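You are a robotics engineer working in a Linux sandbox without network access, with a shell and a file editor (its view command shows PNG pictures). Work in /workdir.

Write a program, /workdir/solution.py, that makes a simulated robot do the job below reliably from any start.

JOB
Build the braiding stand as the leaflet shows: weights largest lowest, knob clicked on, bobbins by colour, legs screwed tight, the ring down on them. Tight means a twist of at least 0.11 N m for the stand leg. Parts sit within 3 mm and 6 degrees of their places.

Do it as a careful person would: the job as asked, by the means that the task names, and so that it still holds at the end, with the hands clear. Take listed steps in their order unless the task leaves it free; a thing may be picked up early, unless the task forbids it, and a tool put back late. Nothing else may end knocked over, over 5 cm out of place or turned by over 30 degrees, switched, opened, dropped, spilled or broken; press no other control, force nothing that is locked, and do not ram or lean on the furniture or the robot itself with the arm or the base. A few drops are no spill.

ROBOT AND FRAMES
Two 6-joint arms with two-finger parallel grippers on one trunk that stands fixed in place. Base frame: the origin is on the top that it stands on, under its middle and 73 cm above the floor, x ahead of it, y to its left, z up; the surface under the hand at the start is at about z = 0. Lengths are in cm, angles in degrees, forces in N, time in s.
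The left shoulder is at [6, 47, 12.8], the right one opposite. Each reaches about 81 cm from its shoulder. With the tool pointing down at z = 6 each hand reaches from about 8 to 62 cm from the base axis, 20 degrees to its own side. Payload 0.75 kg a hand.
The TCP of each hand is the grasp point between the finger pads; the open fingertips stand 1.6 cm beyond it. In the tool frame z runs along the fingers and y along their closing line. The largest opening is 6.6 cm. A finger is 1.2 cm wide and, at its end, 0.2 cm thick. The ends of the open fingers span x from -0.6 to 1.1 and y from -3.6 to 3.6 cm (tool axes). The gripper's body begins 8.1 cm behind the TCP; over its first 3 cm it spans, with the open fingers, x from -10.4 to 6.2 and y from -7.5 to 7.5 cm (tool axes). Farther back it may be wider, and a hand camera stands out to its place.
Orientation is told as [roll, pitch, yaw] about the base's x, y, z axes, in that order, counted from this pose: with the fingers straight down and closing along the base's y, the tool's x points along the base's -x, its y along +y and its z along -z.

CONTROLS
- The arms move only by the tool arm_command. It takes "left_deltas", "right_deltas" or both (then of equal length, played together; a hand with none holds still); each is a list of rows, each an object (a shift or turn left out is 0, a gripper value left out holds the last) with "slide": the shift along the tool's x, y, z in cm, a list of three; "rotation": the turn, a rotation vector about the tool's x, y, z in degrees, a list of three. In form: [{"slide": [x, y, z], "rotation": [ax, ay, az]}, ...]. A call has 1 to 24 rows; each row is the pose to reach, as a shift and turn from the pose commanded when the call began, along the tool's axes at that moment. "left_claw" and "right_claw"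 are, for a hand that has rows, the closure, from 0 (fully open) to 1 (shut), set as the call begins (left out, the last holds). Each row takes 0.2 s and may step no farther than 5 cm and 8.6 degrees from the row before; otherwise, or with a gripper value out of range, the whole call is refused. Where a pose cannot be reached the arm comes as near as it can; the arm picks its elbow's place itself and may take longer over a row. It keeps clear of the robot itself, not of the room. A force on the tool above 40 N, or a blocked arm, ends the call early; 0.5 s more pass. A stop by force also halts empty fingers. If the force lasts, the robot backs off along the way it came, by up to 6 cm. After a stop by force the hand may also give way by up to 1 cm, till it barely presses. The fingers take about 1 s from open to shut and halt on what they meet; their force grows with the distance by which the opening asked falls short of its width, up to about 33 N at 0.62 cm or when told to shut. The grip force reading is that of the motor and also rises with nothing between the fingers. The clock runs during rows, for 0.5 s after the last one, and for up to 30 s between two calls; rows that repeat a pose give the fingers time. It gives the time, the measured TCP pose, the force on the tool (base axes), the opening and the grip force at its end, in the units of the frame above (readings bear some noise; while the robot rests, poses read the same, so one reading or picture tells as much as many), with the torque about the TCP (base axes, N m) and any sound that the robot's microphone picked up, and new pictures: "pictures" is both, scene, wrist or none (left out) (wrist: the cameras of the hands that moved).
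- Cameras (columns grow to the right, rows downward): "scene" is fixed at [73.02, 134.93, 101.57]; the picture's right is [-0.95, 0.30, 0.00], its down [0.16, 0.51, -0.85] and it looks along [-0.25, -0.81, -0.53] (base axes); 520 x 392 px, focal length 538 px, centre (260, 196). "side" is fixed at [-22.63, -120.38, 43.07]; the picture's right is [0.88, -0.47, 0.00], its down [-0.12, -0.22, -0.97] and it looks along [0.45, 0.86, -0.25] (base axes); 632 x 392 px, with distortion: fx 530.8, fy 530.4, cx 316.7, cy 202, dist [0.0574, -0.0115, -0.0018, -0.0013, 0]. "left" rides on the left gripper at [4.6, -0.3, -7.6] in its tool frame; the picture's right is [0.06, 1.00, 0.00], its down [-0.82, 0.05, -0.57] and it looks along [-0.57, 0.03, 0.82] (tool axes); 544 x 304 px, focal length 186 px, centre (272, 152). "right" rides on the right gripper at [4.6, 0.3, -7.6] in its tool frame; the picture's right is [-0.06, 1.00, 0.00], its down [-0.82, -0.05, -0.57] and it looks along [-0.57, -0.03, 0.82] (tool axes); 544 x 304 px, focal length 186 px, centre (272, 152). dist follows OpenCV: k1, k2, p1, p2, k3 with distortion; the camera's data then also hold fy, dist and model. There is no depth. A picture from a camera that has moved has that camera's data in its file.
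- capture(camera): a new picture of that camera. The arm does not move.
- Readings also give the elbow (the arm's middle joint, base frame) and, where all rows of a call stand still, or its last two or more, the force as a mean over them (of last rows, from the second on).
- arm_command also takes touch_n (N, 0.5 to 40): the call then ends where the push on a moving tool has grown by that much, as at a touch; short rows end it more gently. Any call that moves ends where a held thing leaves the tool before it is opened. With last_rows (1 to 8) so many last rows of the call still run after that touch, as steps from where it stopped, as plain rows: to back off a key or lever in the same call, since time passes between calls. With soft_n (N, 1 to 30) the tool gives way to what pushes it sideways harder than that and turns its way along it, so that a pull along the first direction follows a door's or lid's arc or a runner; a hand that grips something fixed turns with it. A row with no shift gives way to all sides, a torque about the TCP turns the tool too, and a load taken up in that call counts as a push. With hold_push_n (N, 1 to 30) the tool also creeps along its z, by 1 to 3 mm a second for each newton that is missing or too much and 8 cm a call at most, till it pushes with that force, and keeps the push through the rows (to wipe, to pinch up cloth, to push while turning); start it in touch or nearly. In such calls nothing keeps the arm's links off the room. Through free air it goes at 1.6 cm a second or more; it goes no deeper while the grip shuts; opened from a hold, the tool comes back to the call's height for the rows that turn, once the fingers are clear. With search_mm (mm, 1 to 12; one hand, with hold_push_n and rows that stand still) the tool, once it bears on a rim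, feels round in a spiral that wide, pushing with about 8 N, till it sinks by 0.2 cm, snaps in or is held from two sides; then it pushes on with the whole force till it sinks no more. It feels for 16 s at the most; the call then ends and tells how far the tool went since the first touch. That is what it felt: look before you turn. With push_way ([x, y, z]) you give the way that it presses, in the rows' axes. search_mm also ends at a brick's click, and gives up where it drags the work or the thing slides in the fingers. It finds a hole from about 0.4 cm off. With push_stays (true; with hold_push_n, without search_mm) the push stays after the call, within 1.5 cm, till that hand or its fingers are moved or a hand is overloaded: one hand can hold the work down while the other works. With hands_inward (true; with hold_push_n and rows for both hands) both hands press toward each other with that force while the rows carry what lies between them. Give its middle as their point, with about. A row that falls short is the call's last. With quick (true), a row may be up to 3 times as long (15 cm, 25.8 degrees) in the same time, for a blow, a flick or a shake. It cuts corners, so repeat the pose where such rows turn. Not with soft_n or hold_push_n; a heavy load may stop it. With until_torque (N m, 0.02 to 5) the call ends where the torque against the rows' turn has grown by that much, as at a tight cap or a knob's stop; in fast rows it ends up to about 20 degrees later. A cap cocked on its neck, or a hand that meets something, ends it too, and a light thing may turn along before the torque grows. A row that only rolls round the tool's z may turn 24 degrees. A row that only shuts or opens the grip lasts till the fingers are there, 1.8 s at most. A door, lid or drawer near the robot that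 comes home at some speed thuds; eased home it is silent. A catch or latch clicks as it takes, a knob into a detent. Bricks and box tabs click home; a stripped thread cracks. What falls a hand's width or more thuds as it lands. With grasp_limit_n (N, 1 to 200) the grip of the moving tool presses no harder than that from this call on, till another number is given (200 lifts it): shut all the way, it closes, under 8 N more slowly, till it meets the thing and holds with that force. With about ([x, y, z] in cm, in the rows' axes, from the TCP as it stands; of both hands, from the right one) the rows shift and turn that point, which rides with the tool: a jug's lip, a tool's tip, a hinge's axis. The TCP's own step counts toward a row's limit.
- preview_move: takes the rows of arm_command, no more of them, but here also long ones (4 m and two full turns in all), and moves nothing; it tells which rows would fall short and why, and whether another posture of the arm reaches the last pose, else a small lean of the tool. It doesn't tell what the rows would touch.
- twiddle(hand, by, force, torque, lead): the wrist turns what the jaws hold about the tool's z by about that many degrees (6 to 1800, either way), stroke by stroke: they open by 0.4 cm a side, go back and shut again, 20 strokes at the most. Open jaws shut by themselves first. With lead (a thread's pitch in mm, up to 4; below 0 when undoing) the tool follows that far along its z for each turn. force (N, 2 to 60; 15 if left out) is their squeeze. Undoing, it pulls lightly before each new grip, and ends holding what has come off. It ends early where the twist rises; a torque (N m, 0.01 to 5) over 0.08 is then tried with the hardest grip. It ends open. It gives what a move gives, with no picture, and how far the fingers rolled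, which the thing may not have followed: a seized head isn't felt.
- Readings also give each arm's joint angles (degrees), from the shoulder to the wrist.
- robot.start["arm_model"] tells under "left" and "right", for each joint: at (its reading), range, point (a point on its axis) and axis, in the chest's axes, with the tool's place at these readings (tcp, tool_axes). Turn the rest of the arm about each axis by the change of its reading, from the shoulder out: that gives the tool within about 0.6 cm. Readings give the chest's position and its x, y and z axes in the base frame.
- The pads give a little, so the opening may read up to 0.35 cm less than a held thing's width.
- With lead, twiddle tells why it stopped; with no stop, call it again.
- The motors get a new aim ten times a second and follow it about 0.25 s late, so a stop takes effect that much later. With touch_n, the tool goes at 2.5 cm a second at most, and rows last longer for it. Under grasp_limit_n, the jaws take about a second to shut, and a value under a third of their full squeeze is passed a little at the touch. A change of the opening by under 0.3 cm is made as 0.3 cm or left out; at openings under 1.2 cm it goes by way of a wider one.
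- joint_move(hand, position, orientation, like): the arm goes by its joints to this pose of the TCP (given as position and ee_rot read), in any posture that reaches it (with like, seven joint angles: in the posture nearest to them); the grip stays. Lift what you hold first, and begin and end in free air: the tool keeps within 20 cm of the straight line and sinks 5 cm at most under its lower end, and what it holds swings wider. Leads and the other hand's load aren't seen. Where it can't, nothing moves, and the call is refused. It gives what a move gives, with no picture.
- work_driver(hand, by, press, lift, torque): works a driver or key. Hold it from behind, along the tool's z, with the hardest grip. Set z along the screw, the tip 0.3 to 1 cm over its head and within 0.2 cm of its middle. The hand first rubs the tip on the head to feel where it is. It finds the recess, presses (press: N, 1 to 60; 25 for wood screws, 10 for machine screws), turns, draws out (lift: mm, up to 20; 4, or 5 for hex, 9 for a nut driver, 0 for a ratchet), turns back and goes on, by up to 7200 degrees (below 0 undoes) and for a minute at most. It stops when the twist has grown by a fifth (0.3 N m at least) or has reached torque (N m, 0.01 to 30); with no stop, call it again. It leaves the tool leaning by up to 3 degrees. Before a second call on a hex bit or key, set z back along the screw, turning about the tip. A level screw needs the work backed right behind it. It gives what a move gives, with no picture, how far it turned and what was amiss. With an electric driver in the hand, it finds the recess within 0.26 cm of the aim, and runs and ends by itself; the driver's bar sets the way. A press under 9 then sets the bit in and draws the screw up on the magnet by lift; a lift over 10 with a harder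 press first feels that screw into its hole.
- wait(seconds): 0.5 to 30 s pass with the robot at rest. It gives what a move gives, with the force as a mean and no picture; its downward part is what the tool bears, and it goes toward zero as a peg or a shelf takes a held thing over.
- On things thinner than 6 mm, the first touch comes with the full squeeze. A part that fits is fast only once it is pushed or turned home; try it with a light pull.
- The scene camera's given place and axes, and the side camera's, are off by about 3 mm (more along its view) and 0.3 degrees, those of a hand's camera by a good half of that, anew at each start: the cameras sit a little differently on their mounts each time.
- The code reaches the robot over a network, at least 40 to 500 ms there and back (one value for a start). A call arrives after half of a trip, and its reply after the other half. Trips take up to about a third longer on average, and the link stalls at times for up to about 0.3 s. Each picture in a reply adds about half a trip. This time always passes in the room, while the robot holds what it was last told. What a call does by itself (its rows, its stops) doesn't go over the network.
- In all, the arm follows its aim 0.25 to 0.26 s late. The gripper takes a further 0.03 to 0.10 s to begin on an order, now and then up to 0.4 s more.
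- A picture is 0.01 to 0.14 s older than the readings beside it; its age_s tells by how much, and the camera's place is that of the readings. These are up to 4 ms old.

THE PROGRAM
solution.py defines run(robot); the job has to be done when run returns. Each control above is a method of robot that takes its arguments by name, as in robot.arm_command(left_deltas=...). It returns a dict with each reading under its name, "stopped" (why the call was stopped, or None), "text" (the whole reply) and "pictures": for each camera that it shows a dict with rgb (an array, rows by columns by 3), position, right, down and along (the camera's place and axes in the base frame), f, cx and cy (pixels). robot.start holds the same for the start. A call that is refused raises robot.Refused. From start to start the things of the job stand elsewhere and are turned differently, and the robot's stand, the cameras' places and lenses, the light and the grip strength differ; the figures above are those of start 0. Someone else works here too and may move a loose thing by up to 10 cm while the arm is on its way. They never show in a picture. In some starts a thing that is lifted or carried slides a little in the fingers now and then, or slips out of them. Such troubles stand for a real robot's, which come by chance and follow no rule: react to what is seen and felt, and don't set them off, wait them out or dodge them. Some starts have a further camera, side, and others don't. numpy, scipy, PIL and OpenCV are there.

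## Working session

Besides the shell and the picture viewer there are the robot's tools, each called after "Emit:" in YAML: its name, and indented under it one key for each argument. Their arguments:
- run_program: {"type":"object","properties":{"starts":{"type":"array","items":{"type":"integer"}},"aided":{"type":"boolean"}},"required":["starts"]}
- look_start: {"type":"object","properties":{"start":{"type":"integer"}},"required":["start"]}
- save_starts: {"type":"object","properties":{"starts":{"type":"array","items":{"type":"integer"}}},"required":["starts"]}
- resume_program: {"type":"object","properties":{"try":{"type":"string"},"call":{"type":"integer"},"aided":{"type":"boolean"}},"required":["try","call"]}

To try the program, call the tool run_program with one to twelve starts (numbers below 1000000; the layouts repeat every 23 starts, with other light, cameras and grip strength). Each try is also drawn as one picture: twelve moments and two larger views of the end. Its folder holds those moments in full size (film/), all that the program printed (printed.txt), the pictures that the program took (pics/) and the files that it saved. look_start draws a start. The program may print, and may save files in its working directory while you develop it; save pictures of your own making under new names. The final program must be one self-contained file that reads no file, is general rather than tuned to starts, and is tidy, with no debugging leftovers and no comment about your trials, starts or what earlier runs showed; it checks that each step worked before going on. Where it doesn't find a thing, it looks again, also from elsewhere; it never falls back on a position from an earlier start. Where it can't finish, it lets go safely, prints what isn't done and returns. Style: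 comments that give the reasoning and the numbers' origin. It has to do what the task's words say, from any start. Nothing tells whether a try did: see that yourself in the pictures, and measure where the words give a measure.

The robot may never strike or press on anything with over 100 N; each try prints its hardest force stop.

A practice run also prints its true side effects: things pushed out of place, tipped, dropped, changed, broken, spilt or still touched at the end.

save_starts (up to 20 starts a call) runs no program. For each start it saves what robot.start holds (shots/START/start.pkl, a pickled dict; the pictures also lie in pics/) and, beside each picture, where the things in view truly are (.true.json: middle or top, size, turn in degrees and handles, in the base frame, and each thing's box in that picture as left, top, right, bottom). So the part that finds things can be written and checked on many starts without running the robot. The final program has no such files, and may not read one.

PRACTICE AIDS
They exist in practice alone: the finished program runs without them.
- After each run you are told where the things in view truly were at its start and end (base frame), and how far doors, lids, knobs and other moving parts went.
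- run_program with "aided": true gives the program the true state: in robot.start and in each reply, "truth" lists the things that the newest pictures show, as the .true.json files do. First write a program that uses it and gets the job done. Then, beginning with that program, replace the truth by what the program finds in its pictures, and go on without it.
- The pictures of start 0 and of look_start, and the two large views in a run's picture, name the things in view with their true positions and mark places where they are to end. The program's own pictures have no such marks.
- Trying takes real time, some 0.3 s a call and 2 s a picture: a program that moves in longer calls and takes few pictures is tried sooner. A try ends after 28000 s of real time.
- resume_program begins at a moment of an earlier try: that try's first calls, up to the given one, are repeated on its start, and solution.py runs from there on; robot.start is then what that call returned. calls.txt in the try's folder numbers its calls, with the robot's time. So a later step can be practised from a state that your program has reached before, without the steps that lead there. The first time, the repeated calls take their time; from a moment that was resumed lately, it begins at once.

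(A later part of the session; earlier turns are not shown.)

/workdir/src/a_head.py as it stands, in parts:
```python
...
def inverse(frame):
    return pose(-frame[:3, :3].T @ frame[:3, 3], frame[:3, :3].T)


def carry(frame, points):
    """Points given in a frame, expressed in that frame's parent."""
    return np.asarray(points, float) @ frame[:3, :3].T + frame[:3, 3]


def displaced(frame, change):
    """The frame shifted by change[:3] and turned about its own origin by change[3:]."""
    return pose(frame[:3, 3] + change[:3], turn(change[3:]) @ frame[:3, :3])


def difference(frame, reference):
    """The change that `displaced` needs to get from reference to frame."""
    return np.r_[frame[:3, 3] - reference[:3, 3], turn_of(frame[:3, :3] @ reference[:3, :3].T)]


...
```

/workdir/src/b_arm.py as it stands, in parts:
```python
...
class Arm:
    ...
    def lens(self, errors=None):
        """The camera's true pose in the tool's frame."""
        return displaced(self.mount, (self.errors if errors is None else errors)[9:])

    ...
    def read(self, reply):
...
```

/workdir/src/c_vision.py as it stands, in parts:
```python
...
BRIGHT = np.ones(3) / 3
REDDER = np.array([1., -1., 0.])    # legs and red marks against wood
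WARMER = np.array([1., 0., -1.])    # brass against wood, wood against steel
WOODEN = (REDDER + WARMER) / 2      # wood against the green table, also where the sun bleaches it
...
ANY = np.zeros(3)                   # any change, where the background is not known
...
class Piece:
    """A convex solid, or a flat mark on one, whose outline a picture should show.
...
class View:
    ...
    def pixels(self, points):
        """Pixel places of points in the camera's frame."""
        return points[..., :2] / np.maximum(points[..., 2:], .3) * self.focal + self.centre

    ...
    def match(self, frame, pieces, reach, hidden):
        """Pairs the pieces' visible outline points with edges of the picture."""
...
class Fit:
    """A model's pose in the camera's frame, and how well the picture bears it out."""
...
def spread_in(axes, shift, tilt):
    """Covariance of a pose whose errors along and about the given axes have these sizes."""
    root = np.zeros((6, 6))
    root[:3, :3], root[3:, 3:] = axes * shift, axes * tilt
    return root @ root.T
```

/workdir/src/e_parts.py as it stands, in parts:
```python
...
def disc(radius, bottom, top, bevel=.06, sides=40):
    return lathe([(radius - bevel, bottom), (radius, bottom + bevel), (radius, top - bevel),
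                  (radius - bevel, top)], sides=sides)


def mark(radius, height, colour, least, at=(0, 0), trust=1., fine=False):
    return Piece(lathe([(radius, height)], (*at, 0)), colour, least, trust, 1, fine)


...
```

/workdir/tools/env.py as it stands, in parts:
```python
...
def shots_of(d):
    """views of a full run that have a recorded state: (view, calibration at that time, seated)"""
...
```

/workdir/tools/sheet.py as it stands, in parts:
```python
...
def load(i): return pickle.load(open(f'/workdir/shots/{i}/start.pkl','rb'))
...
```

View /workdir/view/a.png

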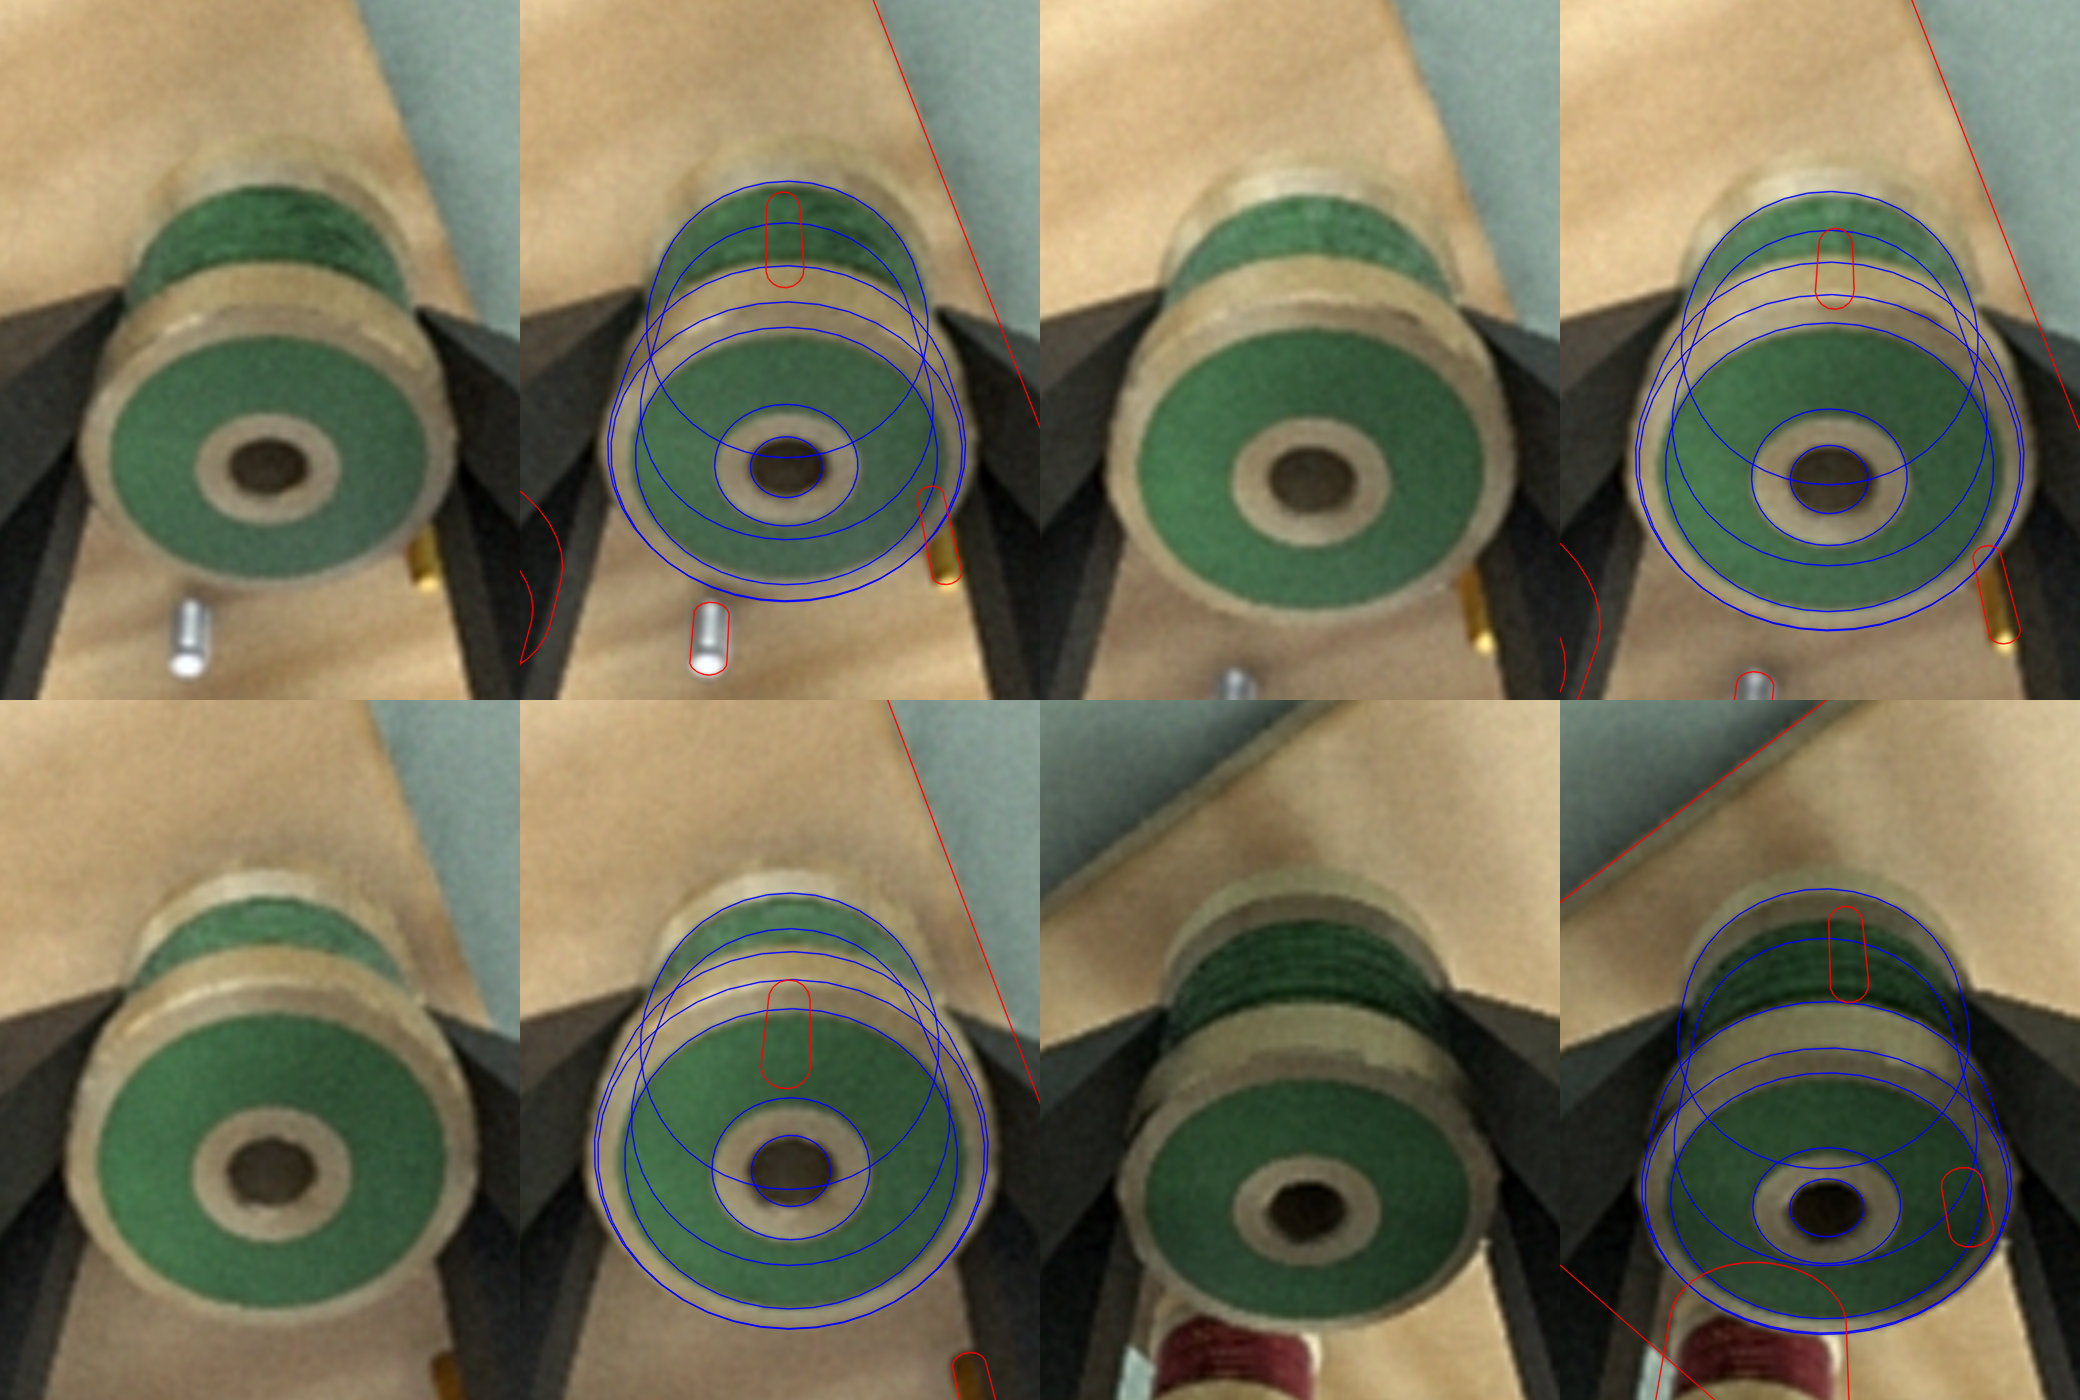

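```bash
cd /workdir && cat > tools/t27.py <<'E'
exec(open('/workdir/tools/env.py').read())
import copy,re
data=[]
for d in sorted(glob.glob('runs/024_*'))+['runs/021_start21']:
    n=0; lastk=None
    for v,C,se in shots_of(d):
        if v.tag=='pre': n=0
        if v.tag=='load' and 'bobbin' in v.arm.load.name:
            n+=1
            if n==1 and len(data)<40: data.append((d[-7:],v,v.arm.load.name.split()[0],v.arm.lens().copy(),v.arm.held.copy()))
print(len(data))
LAB=dict(yellow=WARMER, red=REDDER, green=-REDDER, blue=-WARMER)
def model(c,p):
    label=LAB[c]; rt,zb,zf,rl,ri,rf=p
    return [Piece(disc(rf, zf, 3.6), ANY, .1), Piece(disc(rt, zb, zf,.01),label-.5*BRIGHT,.1), Piece(disc(rf, 0, .7), WOODEN, .05,.3),
              mark(rf-.04, 3.6, ANY, .1, trust=.3), mark(rl, 3.6, label, .1, fine=True),
              mark(ri, 3.6, -label, .1, fine=True), mark(.34, 3.6, -BRIGHT, .15)]
def fit(v,c,lens,held,p,start=None):
    back=inverse(lens); g=back@held; axes=back[:3,:3]; lever=np.eye(6); lever[:3,3:]=np.radians(np.cross(np.eye(3),g[:3,3]-back[:3,3])).T
    sp=lever@spread_in(axes,(.6,.08,.6),(1,7,.01))@lever.T; P=model(c,p)
    if start is not None: return v.fit(P,g,sp,(3,2,2),v.fingers,start)
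    return max((v.fit(P,g,sp,(6,4,3,2,2),v.fingers,displaced(g,lever@np.r_[0,0,0,axes@(0,a,0)])) for a in (0,4,8,-4)),key=Fit.share)
def score(v,c,p,F):
    P=model(c,p); pts,nm,tg,wh,tr=v.match(F,P,2,v.fingers); m=((tg-v.pixels(carry(F,pts)))*nm).sum(1)
    return ((tr>0)/(1+(m/.6)**2)).mean(),[np.median(m[(wh==k)&(tr>0)]) if ((wh==k)&(tr>0)).any() else 0 for k in range(7)],[((wh==k)&(tr>0)&(abs(m)<1.2)).sum()/max(1,(wh==k).sum()) for k in range(7)]
p=np.array([1.5,.75,2.78,1.43,.68,1.7]); F=[fit(v,c,l,h,p).frame for _,v,c,l,h in data]
def total(p): return np.mean([score(v,c,p,fit(v,c,l,h,p,f).frame)[0] for (_,v,c,l,h),f in zip(data,F)])
best=total(p); print(best)
for it in range(2):
    for k,st in ((0,.04),(1,.1),(2,.04),(3,.015),(4,.015),(5,.015)):
        for sg in (1,-1):
            while True:
                q=p.copy(); q[k]+=sg*st/(1+it); s=total(q)
                if s>best: best,p=s,q
                else: break
    F=[fit(v,c,l,h,p).frame for _,v,c,l,h in data]; best=total(p); print(p.round(3).tolist(),best)
S=[score(v,c,p,f) for (_,v,c,l,h),f in zip(data,F)]
print(np.median([s[1] for s in S],0),np.mean([s[2] for s in S],0))
for (d,v,c,l,h),f,s in list(zip(data,F,S))[::2]: print(d,v.i,c,'%.2f'%s[0],difference(l@f,h))
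E
time python3 tools/t27.py
```

```text
30
0.5281614524936654
[1.62, 0.85, 2.78, 1.46, 0.635, 1.7] 0.6476975859255809
[1.56, 0.9, 2.8, 1.467, 0.635, 1.7] 0.6710380955875836
[ 0.03 -0.05  0.59 -0.09 -0.03  0.03  0.9 ] [0.92 0.93 0.18 0.77 0.93 1.   0.78]
_start0 223 yellow 0.62 [-0.1  -0.01  0.09 -0.24 -0.83  0.  ]
start10 304 yellow 0.68 [ 0.24  0.02 -0.16 -0.38  2.83 -0.  ]
start10 376 red 0.67 [-0.17  0.02  0.19 -0.99 -1.13  0.  ]
start10 558 green 0.60 [ 0.28  0.05 -0.17 -0.56  3.26 -0.  ]
start10 781 blue 0.71 [ 0.17  0.01 -0.06  0.02  2.45 -0.  ]
start18 220 yellow 0.79 [-0.09 -0.02  0.08  0.56 -0.84 -0.  ]
start18 354 red 0.70 [ 0.1   0.   -0.04  0.06  1.64 -0.  ]
_start3 261 yellow 0.65 [-0.12  0.    0.11  0.25 -1.07 -0.  ]
_start3 331 red 0.72 [ 0.16 -0.   -0.06 -0.33  2.22 -0.  ]
_start3 391 green 0.72 [-0.12 -0.01  0.13  0.09 -1.24  0.  ]
_start3 474 blue 0.65 [-0.12 -0.01 -0.01  0.06 -2.19 -0.  ]
start21 232 yellow 0.63 [-0.09 -0.01  0.1   0.09 -0.34 -0.  ]
start21 425 red 0.68 [ 0.26 -0.05 -0.21  0.82  3.06 -0.  ]
start21 541 green 0.67 [-0.08  0.01  0.12 -0.23 -0.07  0.  ]
start21 613 blue 0.72 [ 0.04  0.05  0.03 -0.76  1.22  0.  ]
real	0m26.912s
user	0m26.829s
sys	0m0.237s
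```

```bash
cd /workdir; wc -l src/*.py; cat tools/mk.sh; cat exp/dev.py
```

```text
  104 src/a_head.py
  264 src/b_arm.py
  235 src/c_vision.py
  104 src/d_base.py
   75 src/e_parts.py
  193 src/f_find.py
  139 src/g_plan.py
  205 src/h_bench.py
  358 src/i_build.py
 1677 total
#!/bin/bash
# usage: mk.sh [skip letters w b l] [extra files]
cd /workdir; S="$1"; shift; (cat src/[a-y]_*.py exp/dev.py "$@"; echo; echo "SKIP = '$S'") > solution.py; python3 -c "import ast;ast.parse(open('solution.py').read())"

# ================================================================ development only
import pickle, time, traceback
np.set_printoptions(precision=2, suppress=True, linewidth=200)
LOG = open('log.txt', 'w') if 'NOLOG' not in globals() else None
REC = None
def log(*a):
    if LOG: print('%4d' % (len(REC.calls) if REC else 0), *a, file=LOG, flush=True)
class Recorder:
    def __init__(s, robot):
        s.robot, s.start, s.Refused, s.calls = robot, robot.start, robot.Refused, []
    def __getattr__(s, name):
        f = getattr(s.robot, name)
        def call(**kw):
            r = f(**kw); slim = dict(r)
            if r.get('pictures'):
                slim['pictures'] = {k: {**p, 'rgb': cv2.imencode('.png', p['rgb'], [cv2.IMWRITE_PNG_COMPRESSION, 1])[1]} for k, p in r['pictures'].items()}
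            s.calls.append((name, kw, slim))
            if r.get('stopped') or r.get('heard'): log('** stopped:', r.get('stopped'), 'heard:', r.get('heard'))
            return r
        return call
    def dump(s, **more):
        pickle.dump(dict(start=s.start, calls=s.calls, **more), open('rec.pkl', 'wb'))
STATES = {}
def shot(view, tag, *models, s=2):
    if not LOG: return
    o = cv2.resize(view.rgb, None, fx=s, fy=s, interpolation=cv2.INTER_CUBIC)
    for frame, pieces in models:
        for p in pieces:
            c = carry(frame, in_front(frame, p.corners))
            if len(c) < 3: continue
            h = cv2.convexHull(view.pixels(c).astype(np.float32))
            cv2.polylines(o, [(((h + .5) * s - .5).clip(-3e4, 3e4) * 16).astype(np.int32)], True, (0, 0, 255), 1, cv2.LINE_AA, 4)
    cv2.imwrite('s%04d_%s.jpg' % (len(REC.calls), tag), o[..., ::-1], [cv2.IMWRITE_JPEG_QUALITY, 90])
    import copy
    STATES[len(REC.calls)] = dict(state=BUILDER.calibration.state.copy(), spread=BUILDER.calibration.spread.copy(), held=view.arm.held, load=view.arm.load and view.arm.load.name, seated=[(k.name, p) for k, p in BUILDER.seated])
def show_world(b):
    if not LOG: return
    o = np.full((800, 560, 3), 255, np.uint8); f = lambda p: (int(60 + p[0] * 6), int(370 - p[1] * 6))
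    for x, y, r, t in sorted(b.obstacles().tolist(), key=lambda c: c[3]):
        if r < 100: cv2.circle(o, f((x, y)), max(1, int(r * 6)), (int(max(0, 230 - t * 8)),) * 3, -1)
    for p in b.loose:
        if p.worth > .5: cv2.putText(o, '%s%.0f' % (p.kind.name[:3], p.worth * 100), f(p.place), 0, .4, (0, 0, 255))
    cv2.imwrite('s%04d_world.jpg' % len(REC.calls), o)
    log('world', [(p.kind.name, p.place.round(1).tolist(), round(float(p.worth), 2)) for p in b.loose if p.worth > .55])
def run(robot):
    global REC, BUILDER
    REC = Recorder(robot); t0 = time.time()
    try:
        BUILDER = Builder(REC); BUILDER.build(); log('DONE')
    except (Failure, GivenUp) as f:
        print('not done:', f); log('NOT DONE', f)
    except Exception:
        log(traceback.format_exc()); print(traceback.format_exc()[-400:])
    finally:
        log('real %.0f cpu %.0f' % (time.time() - t0, time.process_time())); REC.dump(states=STATES)
```

```bash
cd /workdir; cat src/a_head.py src/b_arm.py
```

```text
"""Builds the braiding stand with two soft, friction-bound arms.

Lengths are in cm and angles in degrees. A "pose" is a 4 x 4 matrix.
"""
from contextlib import suppress
from functools import cached_property

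import cv2
import numpy as np
from scipy.spatial.distance import cdist
from scipy.spatial.transform import Rotation

# ---------------------------------------------------------------- geometry

UP = np.array([0., 0., 1.])
TOOL_DOWN = np.diag([-1., 1., -1.])     # the tool's axes at roll = pitch = yaw = 0
norm = np.linalg.norm


def turn(vector):
    """Rotation matrix of a rotation vector."""
    return cv2.Rodrigues(np.radians(np.asarray(vector, float)))[0]


def turn_of(matrix):
    """Rotation vector of a rotation matrix."""
    return Rotation.from_matrix(matrix).as_rotvec(degrees=True)


def rot_y(angle):
    c, s = np.cos(np.radians(angle)), np.sin(np.radians(angle))
    return np.array([[c, 0, s], [0, 1, 0], [-s, 0, c]])


def rot_z(angle):
    c, s = np.cos(np.radians(angle)), np.sin(np.radians(angle))
    return np.array([[c, -s, 0], [s, c, 0], [0, 0, 1]])


def pose(place=(0, 0, 0), axes=np.eye(3)):
    result = np.eye(4)
    result[:3, :3], result[:3, 3] = axes, place
    return result


def inverse(frame):
    return pose(-frame[:3, :3].T @ frame[:3, 3], frame[:3, :3].T)


def carry(frame, points):
    """Points given in a frame, expressed in that frame's parent."""
    return np.asarray(points, float) @ frame[:3, :3].T + frame[:3, 3]


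def displaced(frame, change):
    """The frame shifted by change[:3] and turned about its own origin by change[3:]."""
    return pose(frame[:3, 3] + change[:3], turn(change[3:]) @ frame[:3, :3])


def difference(frame, reference):
    """The change that `displaced` needs to get from reference to frame."""
    return np.r_[frame[:3, 3] - reference[:3, 3], turn_of(frame[:3, :3] @ reference[:3, :3].T)]


def raised(frame, height):
    return pose(frame[:3, 3] + height * UP, frame[:3, :3])


def tool_axes(yaw, lean=0.):
    """Fingers down, closing line level, the tips leaning toward `yaw` by `lean`."""
    return rot_z(yaw) @ rot_y(-lean) @ TOOL_DOWN


def bearing(vector):
    return np.degrees(np.arctan2(vector[1], vector[0]))


def heading(angle):
    return rot_z(angle)[:, 0]


def wrap(angle, period=360.):
    return (angle + period / 2) % period - period / 2


def lathe(profile, at=(0, 0, 0), sides=40):
    """Corners of an upright solid of revolution with the given (radius, height) profile."""
    angles = np.arange(sides) * 2 * np.pi / sides
    return np.vstack([np.c_[r * np.cos(angles), r * np.sin(angles), np.full(sides, z)]
                      for r, z in profile]) + at


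def box(xs, ys, zs):
    return np.array([[x, y, z] for x in xs for y in ys for z in zs], float)


class Failure(Exception):
    """A step did not work, and may be tried again; the message says which."""


class GivenUp(Exception):
    """A step did not work in all its tries."""


# ---------------------------------------------------------------- the arm

class Arm:
    """Kinematics and friction-aware motion of one arm.

    Joint vectors are (waist, shoulder, elbow, forearm roll, wrist pitch, tool roll) as the motors
    read them. The hand truly lies elsewhere; `errors` holds what Calibration has learnt of that.
    """

    LOW = np.array([-170, -100, 19, -100, 12, -168])    # inside the joint ranges, and clear of the
    HIGH = np.array([170, 67, 165, 100, 122, 168])      # stretched elbow and the straight wrist
    # Half the band in which an aim can move without its joint following, from slow ramps.
    FRICTION = np.array([.14, .75, .42, .17, .28, .08])

    def __init__(self, robot, side):
        self.robot, self.side = robot, side
        self.mirror = np.array([1, 1, 1, 1, 1, 1] if side == 'right' else [-1, 1, 1, -1, 1, -1])
        model = robot.start['arm_model'][side]
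        points = np.array(model['point'])
        self.shoulder = points[1] + robot.start['chest position']
        upper = points[3] - points[1]
        self.upper = norm(upper)
        self.forearm = norm(points[5] - points[3])
        self.hand = norm(model['tcp'] - points[5])
        # The elbow is offset, so the upper arm leans by this much at a shoulder reading of zero.
        outward = heading(model['at'][0] * self.mirror[0])
        self.crook = np.degrees(np.arctan2(upper @ outward, upper[2])) - model['at'][1]
        self.errors = np.zeros(15)
        self.heard = ''
        self.read(robot.start)
        self.mount = inverse(self.read_pose) @ camera_pose(robot.start['pictures'][side])
        self.aim = self.q.copy()
        self.aim_known = True
        self.middle = np.zeros(6)           # of each joint's friction band, as aim minus reading
        self.middle_doubt = np.full(6, .3)  # its variance
        self.load = self.held = None        # the kind of part in the fingers, and its pose in the tool

    def chain(self, q):
        """The tool's pose for these joint angles, and its derivative by them."""
        waist = rot_z(q[0])
        forearm = waist @ rot_y(q[1] + q[2])
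        rolled = forearm @ rot_z(q[3])
        axes = rolled @ rot_y(q[4]) @ rot_z(q[5])
        elbow = self.shoulder + self.upper * (waist @ rot_y(q[1] + self.crook))[:, 2]
        wrist = elbow + self.forearm * forearm[:, 2]
        tcp = wrist + self.hand * axes[:, 2]
        spin = np.array([UP, waist[:, 1], waist[:, 1], forearm[:, 2], rolled[:, 1], axes[:, 2]])
        lever = tcp - np.array([self.shoulder, self.shoulder, elbow, wrist, wrist, wrist])
        return pose(tcp, axes), np.vstack([np.radians(np.cross(spin, lever)).T, spin.T])

    def angles(self, tool):
        """Elbow-up joint angles for a pose; beyond reach, those of the stretched arm."""
        span = tool[:3, 3] - self.hand * tool[:3, 2] - self.shoulder
        a, b = self.upper, self.forearm
        bend = np.arccos(np.clip((span @ span - a * a - b * b) / (2 * a * b), -1, 1))
        lean = (np.arctan2(norm(span[:2]), span[2])
                - np.arctan2(b * np.sin(bend), a + b * np.cos(bend)))
        q = [bearing(span), np.degrees(lean) - self.crook, np.degrees(bend) + self.crook]
        rest = (rot_z(q[0]) @ rot_y(q[1] + q[2])).T @ tool[:3, :3]
        return np.array(q + [bearing(rest[:, 2]), np.degrees(np.arccos(np.clip(rest[2, 2], -1, 1))),
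                             bearing([-rest[2, 0], rest[2, 1]])])

    def joint_errors(self, q, errors):
        """True minus read joint angles: an offset each, and sag that grows with the lever."""
        lever = -self.chain(q)[1][2]
        return errors[:6] + lever * np.array([0, errors[6], errors[7], 0, errors[8], 0])

    def tool(self, q=None, errors=None):
        """Where the tool truly is at these readings."""
        q = self.q if q is None else q
        errors = self.errors if errors is None else errors
        return self.chain(q + self.joint_errors(q, errors))[0]

    def lens(self, errors=None):
        """The camera's true pose in the tool's frame."""
        return displaced(self.mount, (self.errors if errors is None else errors)[9:])

    def readings_for(self, tool):
        """The readings at which the tool truly has this pose."""
        q = self.angles(tool)
        return q - self.joint_errors(q, self.errors)

    def margin(self, tool):
        """Degrees left to the nearest joint limit at this pose; below zero it is out of reach."""
        q = self.readings_for(tool)
        return min((q - self.LOW).min(), (self.HIGH - q).min())

    def refined(self, q, read_pose):
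        """Joint readings (rounded to 0.1 degree) sharpened by a finer reading of the pose."""
        at, jacobian = self.chain(q)
        weight = 1 / np.array([.012, .012, .012, .04, .04, .04])
        rows = np.vstack([jacobian * weight[:, None], np.eye(6) / .04])
        wanted = np.r_[difference(read_pose, at) * weight, np.zeros(6)]
        return q + np.linalg.lstsq(rows, wanted, rcond=None)[0]

    def read(self, reply):
        side = self.side
        axes = Rotation.from_euler('xyz', reply[side + '_ee_rot'], degrees=True).as_matrix()
        self.read_pose = pose(reply[side + '_position'], axes @ TOOL_DOWN)
        joints = np.delete(reply[side + '_joint angles'], 2) * self.mirror
        self.q = self.refined(joints, self.read_pose)
        self.width = reply[side + '_grip_width']
        self.force = np.array(reply[side + '_contact_force'])
        self.heard += str(reply.get('heard') or '')
        self.reply = reply

    def send(self, aims, **options):
        """Plays a list of joint aims in as many rows and calls as that takes."""
        rows = []
        for before, aim in zip([self.aim] + aims, aims):
            # A row may step 5 cm and 8.6 degrees, or 24 degrees if it only rolls.
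            step = difference(self.chain(aim)[0], self.chain(before)[0])
            turning = abs(aim[5] - before[5]) / 20 if np.array_equal(aim[:5], before[:5]) else norm(step[3:]) / 8
            rows += list(np.linspace(before, aim, 2 + int(max(norm(step[:3]) / 4.5, turning)))[1:])
        while rows:
            # Rotation vectors are ambiguous at half a turn, so a call stays under that.
            count = max(1, sum(abs(row[5] - self.aim[5]) < 170 for row in rows[:24]))
            batch, rows = rows[:count], rows[count:]
            back = inverse(self.chain(self.aim)[0])
            steps = [back @ self.chain(q)[0] for q in batch]
            deltas = [{'slide': s[:3, 3].round(4).tolist(), 'rotation': turn_of(s[:3, :3]).round(4).tolist()}
                      for s in steps]
            self.read(self.robot.arm_command(**{self.side + '_deltas': deltas}, **options))
            self.aim = batch[-1].copy()
            if self.reply['stopped']:       # the robot then takes the measured pose as its aim
                self.aim, self.aim_known = self.q.copy(), False
                if 'until_torque' in options:
                    return
                raise Failure(f"the {self.side} arm was stopped: {self.reply['stopped']}")

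    def follow(self, path, free=True):
        """Moves through a list of joint readings; `free` says that nothing is in touch.

        Each aim leads its reading by the friction in the direction of travel, so all joints set
        off together and the tool keeps to the path. Joints that stay rest mid-band.
        """
        start, aims = self.q.copy(), []
        way = np.zeros(6)
        for before, q in zip([start] + path[:-1], path):
            way = np.where(abs(q - before) > .02, np.sign(q - before), way)
            aims.append(q + self.middle + way * self.FRICTION)
        self.send(aims)
        # The arm's weight shifts the bands as it moves, by about a degree in 50 cm.
        self.middle_doubt += (.02 * norm(self.chain(self.q)[0][:3, 3] - self.chain(start)[0][:3, 3])) ** 2
        if free:
            self.learn_bands(way, abs(self.q - start) > .2)

    def learn_bands(self, way, moved):
        """Where a joint came to rest in free air tells where its friction band now lies."""
        self.middle_doubt += .07 ** 2
        # The motors' aim scatters by about 0.07 cm at the tool, which is much for a stretched elbow.
        scatter = .07 * norm(np.linalg.pinv(self.chain(self.q)[1])[:, :3], axis=1)
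        gain = moved * self.middle_doubt / (self.middle_doubt + .12 ** 2 + scatter ** 2)
        self.middle += gain * (self.aim - self.q - way * self.FRICTION - self.middle)
        self.middle_doubt *= 1 - gain

    def relax(self):
        """Takes the push off whatever the tool touches."""
        self.send([self.q + self.middle] * 2)

    def renew_aim(self):
        """After a stop the robot's aim is known only roughly; joint_move gives it an exact one."""
        if not self.aim_known:
            self.aim = self.q + self.middle
            at = self.chain(self.aim)[0]
            angles = Rotation.from_matrix(at[:3, :3] @ TOOL_DOWN).as_euler('xyz', degrees=True)
            self.read(self.robot.joint_move(hand=self.side, position=at[:3, 3].tolist(),
                                            orientation=angles.tolist(),
                                            like=self.reply[self.side + '_joint angles']))
            self.aim_known = True

    def tour(self, stops, pace=3.5, free=True):
        """Moves through joint readings at up to `pace` cm a row, easing in and out."""
        fine = np.vstack([np.linspace(a, b, 6, endpoint=False) for a, b in zip([self.q] + stops, stops)]
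                         + stops[-1:])
        poses = [self.chain(q)[0] for q in fine]
        steps = np.array([difference(b, a) for a, b in zip(poses, poses[1:])])
        rows = np.maximum(norm(steps[:, :3], axis=1) / pace, norm(steps[:, 3:], axis=1) / 7.5)
        rows = np.r_[0, np.cumsum(rows + 1e-6)]
        count = int(rows[-1] * np.pi / 2) + 1       # the easing's peak speed is pi / 2 of its mean
        times = rows[-1] * (1 - np.cos(np.pi * np.arange(1, count + 1) / count)) / 2
        self.follow(list(np.array([np.interp(times, rows, joint) for joint in fine.T]).T), free)

    def straight(self, goal, pace=2., free=True):
        start = self.tool()
        change = difference(goal, start)
        self.tour([self.readings_for(displaced(start, change * t)) for t in (.25, .5, .75, 1)], pace, free)

    def slopes_at(self, point):
        """Where a point of the tool is, and how it and the tool's yaw change with each joint."""
        tool, jacobian = self.tool(), self.chain(self.q + self.joint_errors(self.q, self.errors))[1]
        swing = np.radians(np.cross(jacobian[3:].T, tool[:3, :3] @ point)).T
        return carry(tool, point), np.vstack([jacobian[:3] + swing, jacobian[5]])

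    def nudge(self, rise, free=False):
        """Raises or lowers the tool by the shoulder alone: the other joints stick, so it cannot stray."""
        change = rise / self.chain(self.q)[1][2, 1]
        way, start, aim = np.sign(change), self.q[1], self.aim.copy()
        edge = self.q[1] + self.middle[1] + way * self.FRICTION[1]
        aim[1] = way * max(way * edge, way * aim[1]) + change
        self.send(list(np.linspace(self.aim, aim, 3 + int(abs(aim[1] - self.aim[1]) / .4))[1:]))
        if free and abs(self.q[1] - start) > .2:
            self.learn_bands(way, np.eye(6)[1])

    def dither(self, change):
        """Shakes the wrist's three joints to rest at changed readings.

        From rest these joints stick and then jump by half a degree. A dying shake lands within
        0.15 degrees instead, and mid-band, where they stay put while the shoulder moves.
        """
        wrist = np.array([0, 0, 0, 1, 1, .5])
        middle = self.q + np.r_[0, 0, 0, change] + self.middle
        self.send([middle + wrist * swing for swing in (1.2, 1.2, -.9, -.9, .6, .6, -.35, -.35, 0)])
        self.learn_bands(0, np.arange(6) > 1)

    def poise(self, goal, point, gap, slack):
        """Hovers `gap` over a goal, so that a nudge down lands a point of the tool within `slack`."""
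        target, shaken, coarse = carry(goal, point), False, 0
        for round_ in range(14):
            here, slopes = self.slopes_at(point)
            over = here[2] - target[2]
            miss = (target - here + slopes[:3, 1] / slopes[2, 1] * over)[:2]
            log('   poise %.2f %.2f' % (norm(miss), over))  #D
            if norm(miss) > .4 + .1 * coarse:
                self.follow([self.readings_for(goal) + np.eye(6)[1] * gap / slopes[2, 1]])
                shaken, coarse = False, coarse + 1
            elif not -.3 < over - gap < .4:
                self.nudge(gap - over, free=True)
            elif norm(miss) > slack + .012 * round_ or not shaken:
                yaw = difference(goal, self.tool())[5]
                self.dither(np.linalg.solve(slopes[[0, 1, 3], 3:], [*miss, yaw]).clip(-4, 4))
                shaken = True
            else:
                return

    def sink(self, point, height):
        """Nudges down till a point of the tool is under a height or bears on something.

        Two nudges without headway press with about 10 N; a part slides in the fingers at 20 N.
        """
        level, stalls = self.slopes_at(point)[0][2], 0
        while level > height and stalls < 2:
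            self.nudge(-.3)
            before, level = level, self.slopes_at(point)[0][2]
            stalls = stalls + 1 if before - level < .1 else 0
            log('   sink %.2f F %.0f' % (level, self.force[2]))  #D
        return level <= height

    def grip(self, width):
        """Opens or shuts to a width; zero squeezes with the full force."""
        width = min(width, OPEN)
        if abs(self.width - width) > .15 or width == 0:
            rows = 3 + int(abs(self.width - width) * .8)
            self.send([self.aim] * rows, **{self.side + '_claw': 1 - width / OPEN})

    def has_lost_load(self):
        return self.width < self.load.width - .9

    def look(self):
        picture = self.robot.capture(camera=self.side)['pictures'][self.side]
        self.q = self.refined(self.q, camera_pose(picture) @ inverse(self.mount))
        return View(picture, self)
```

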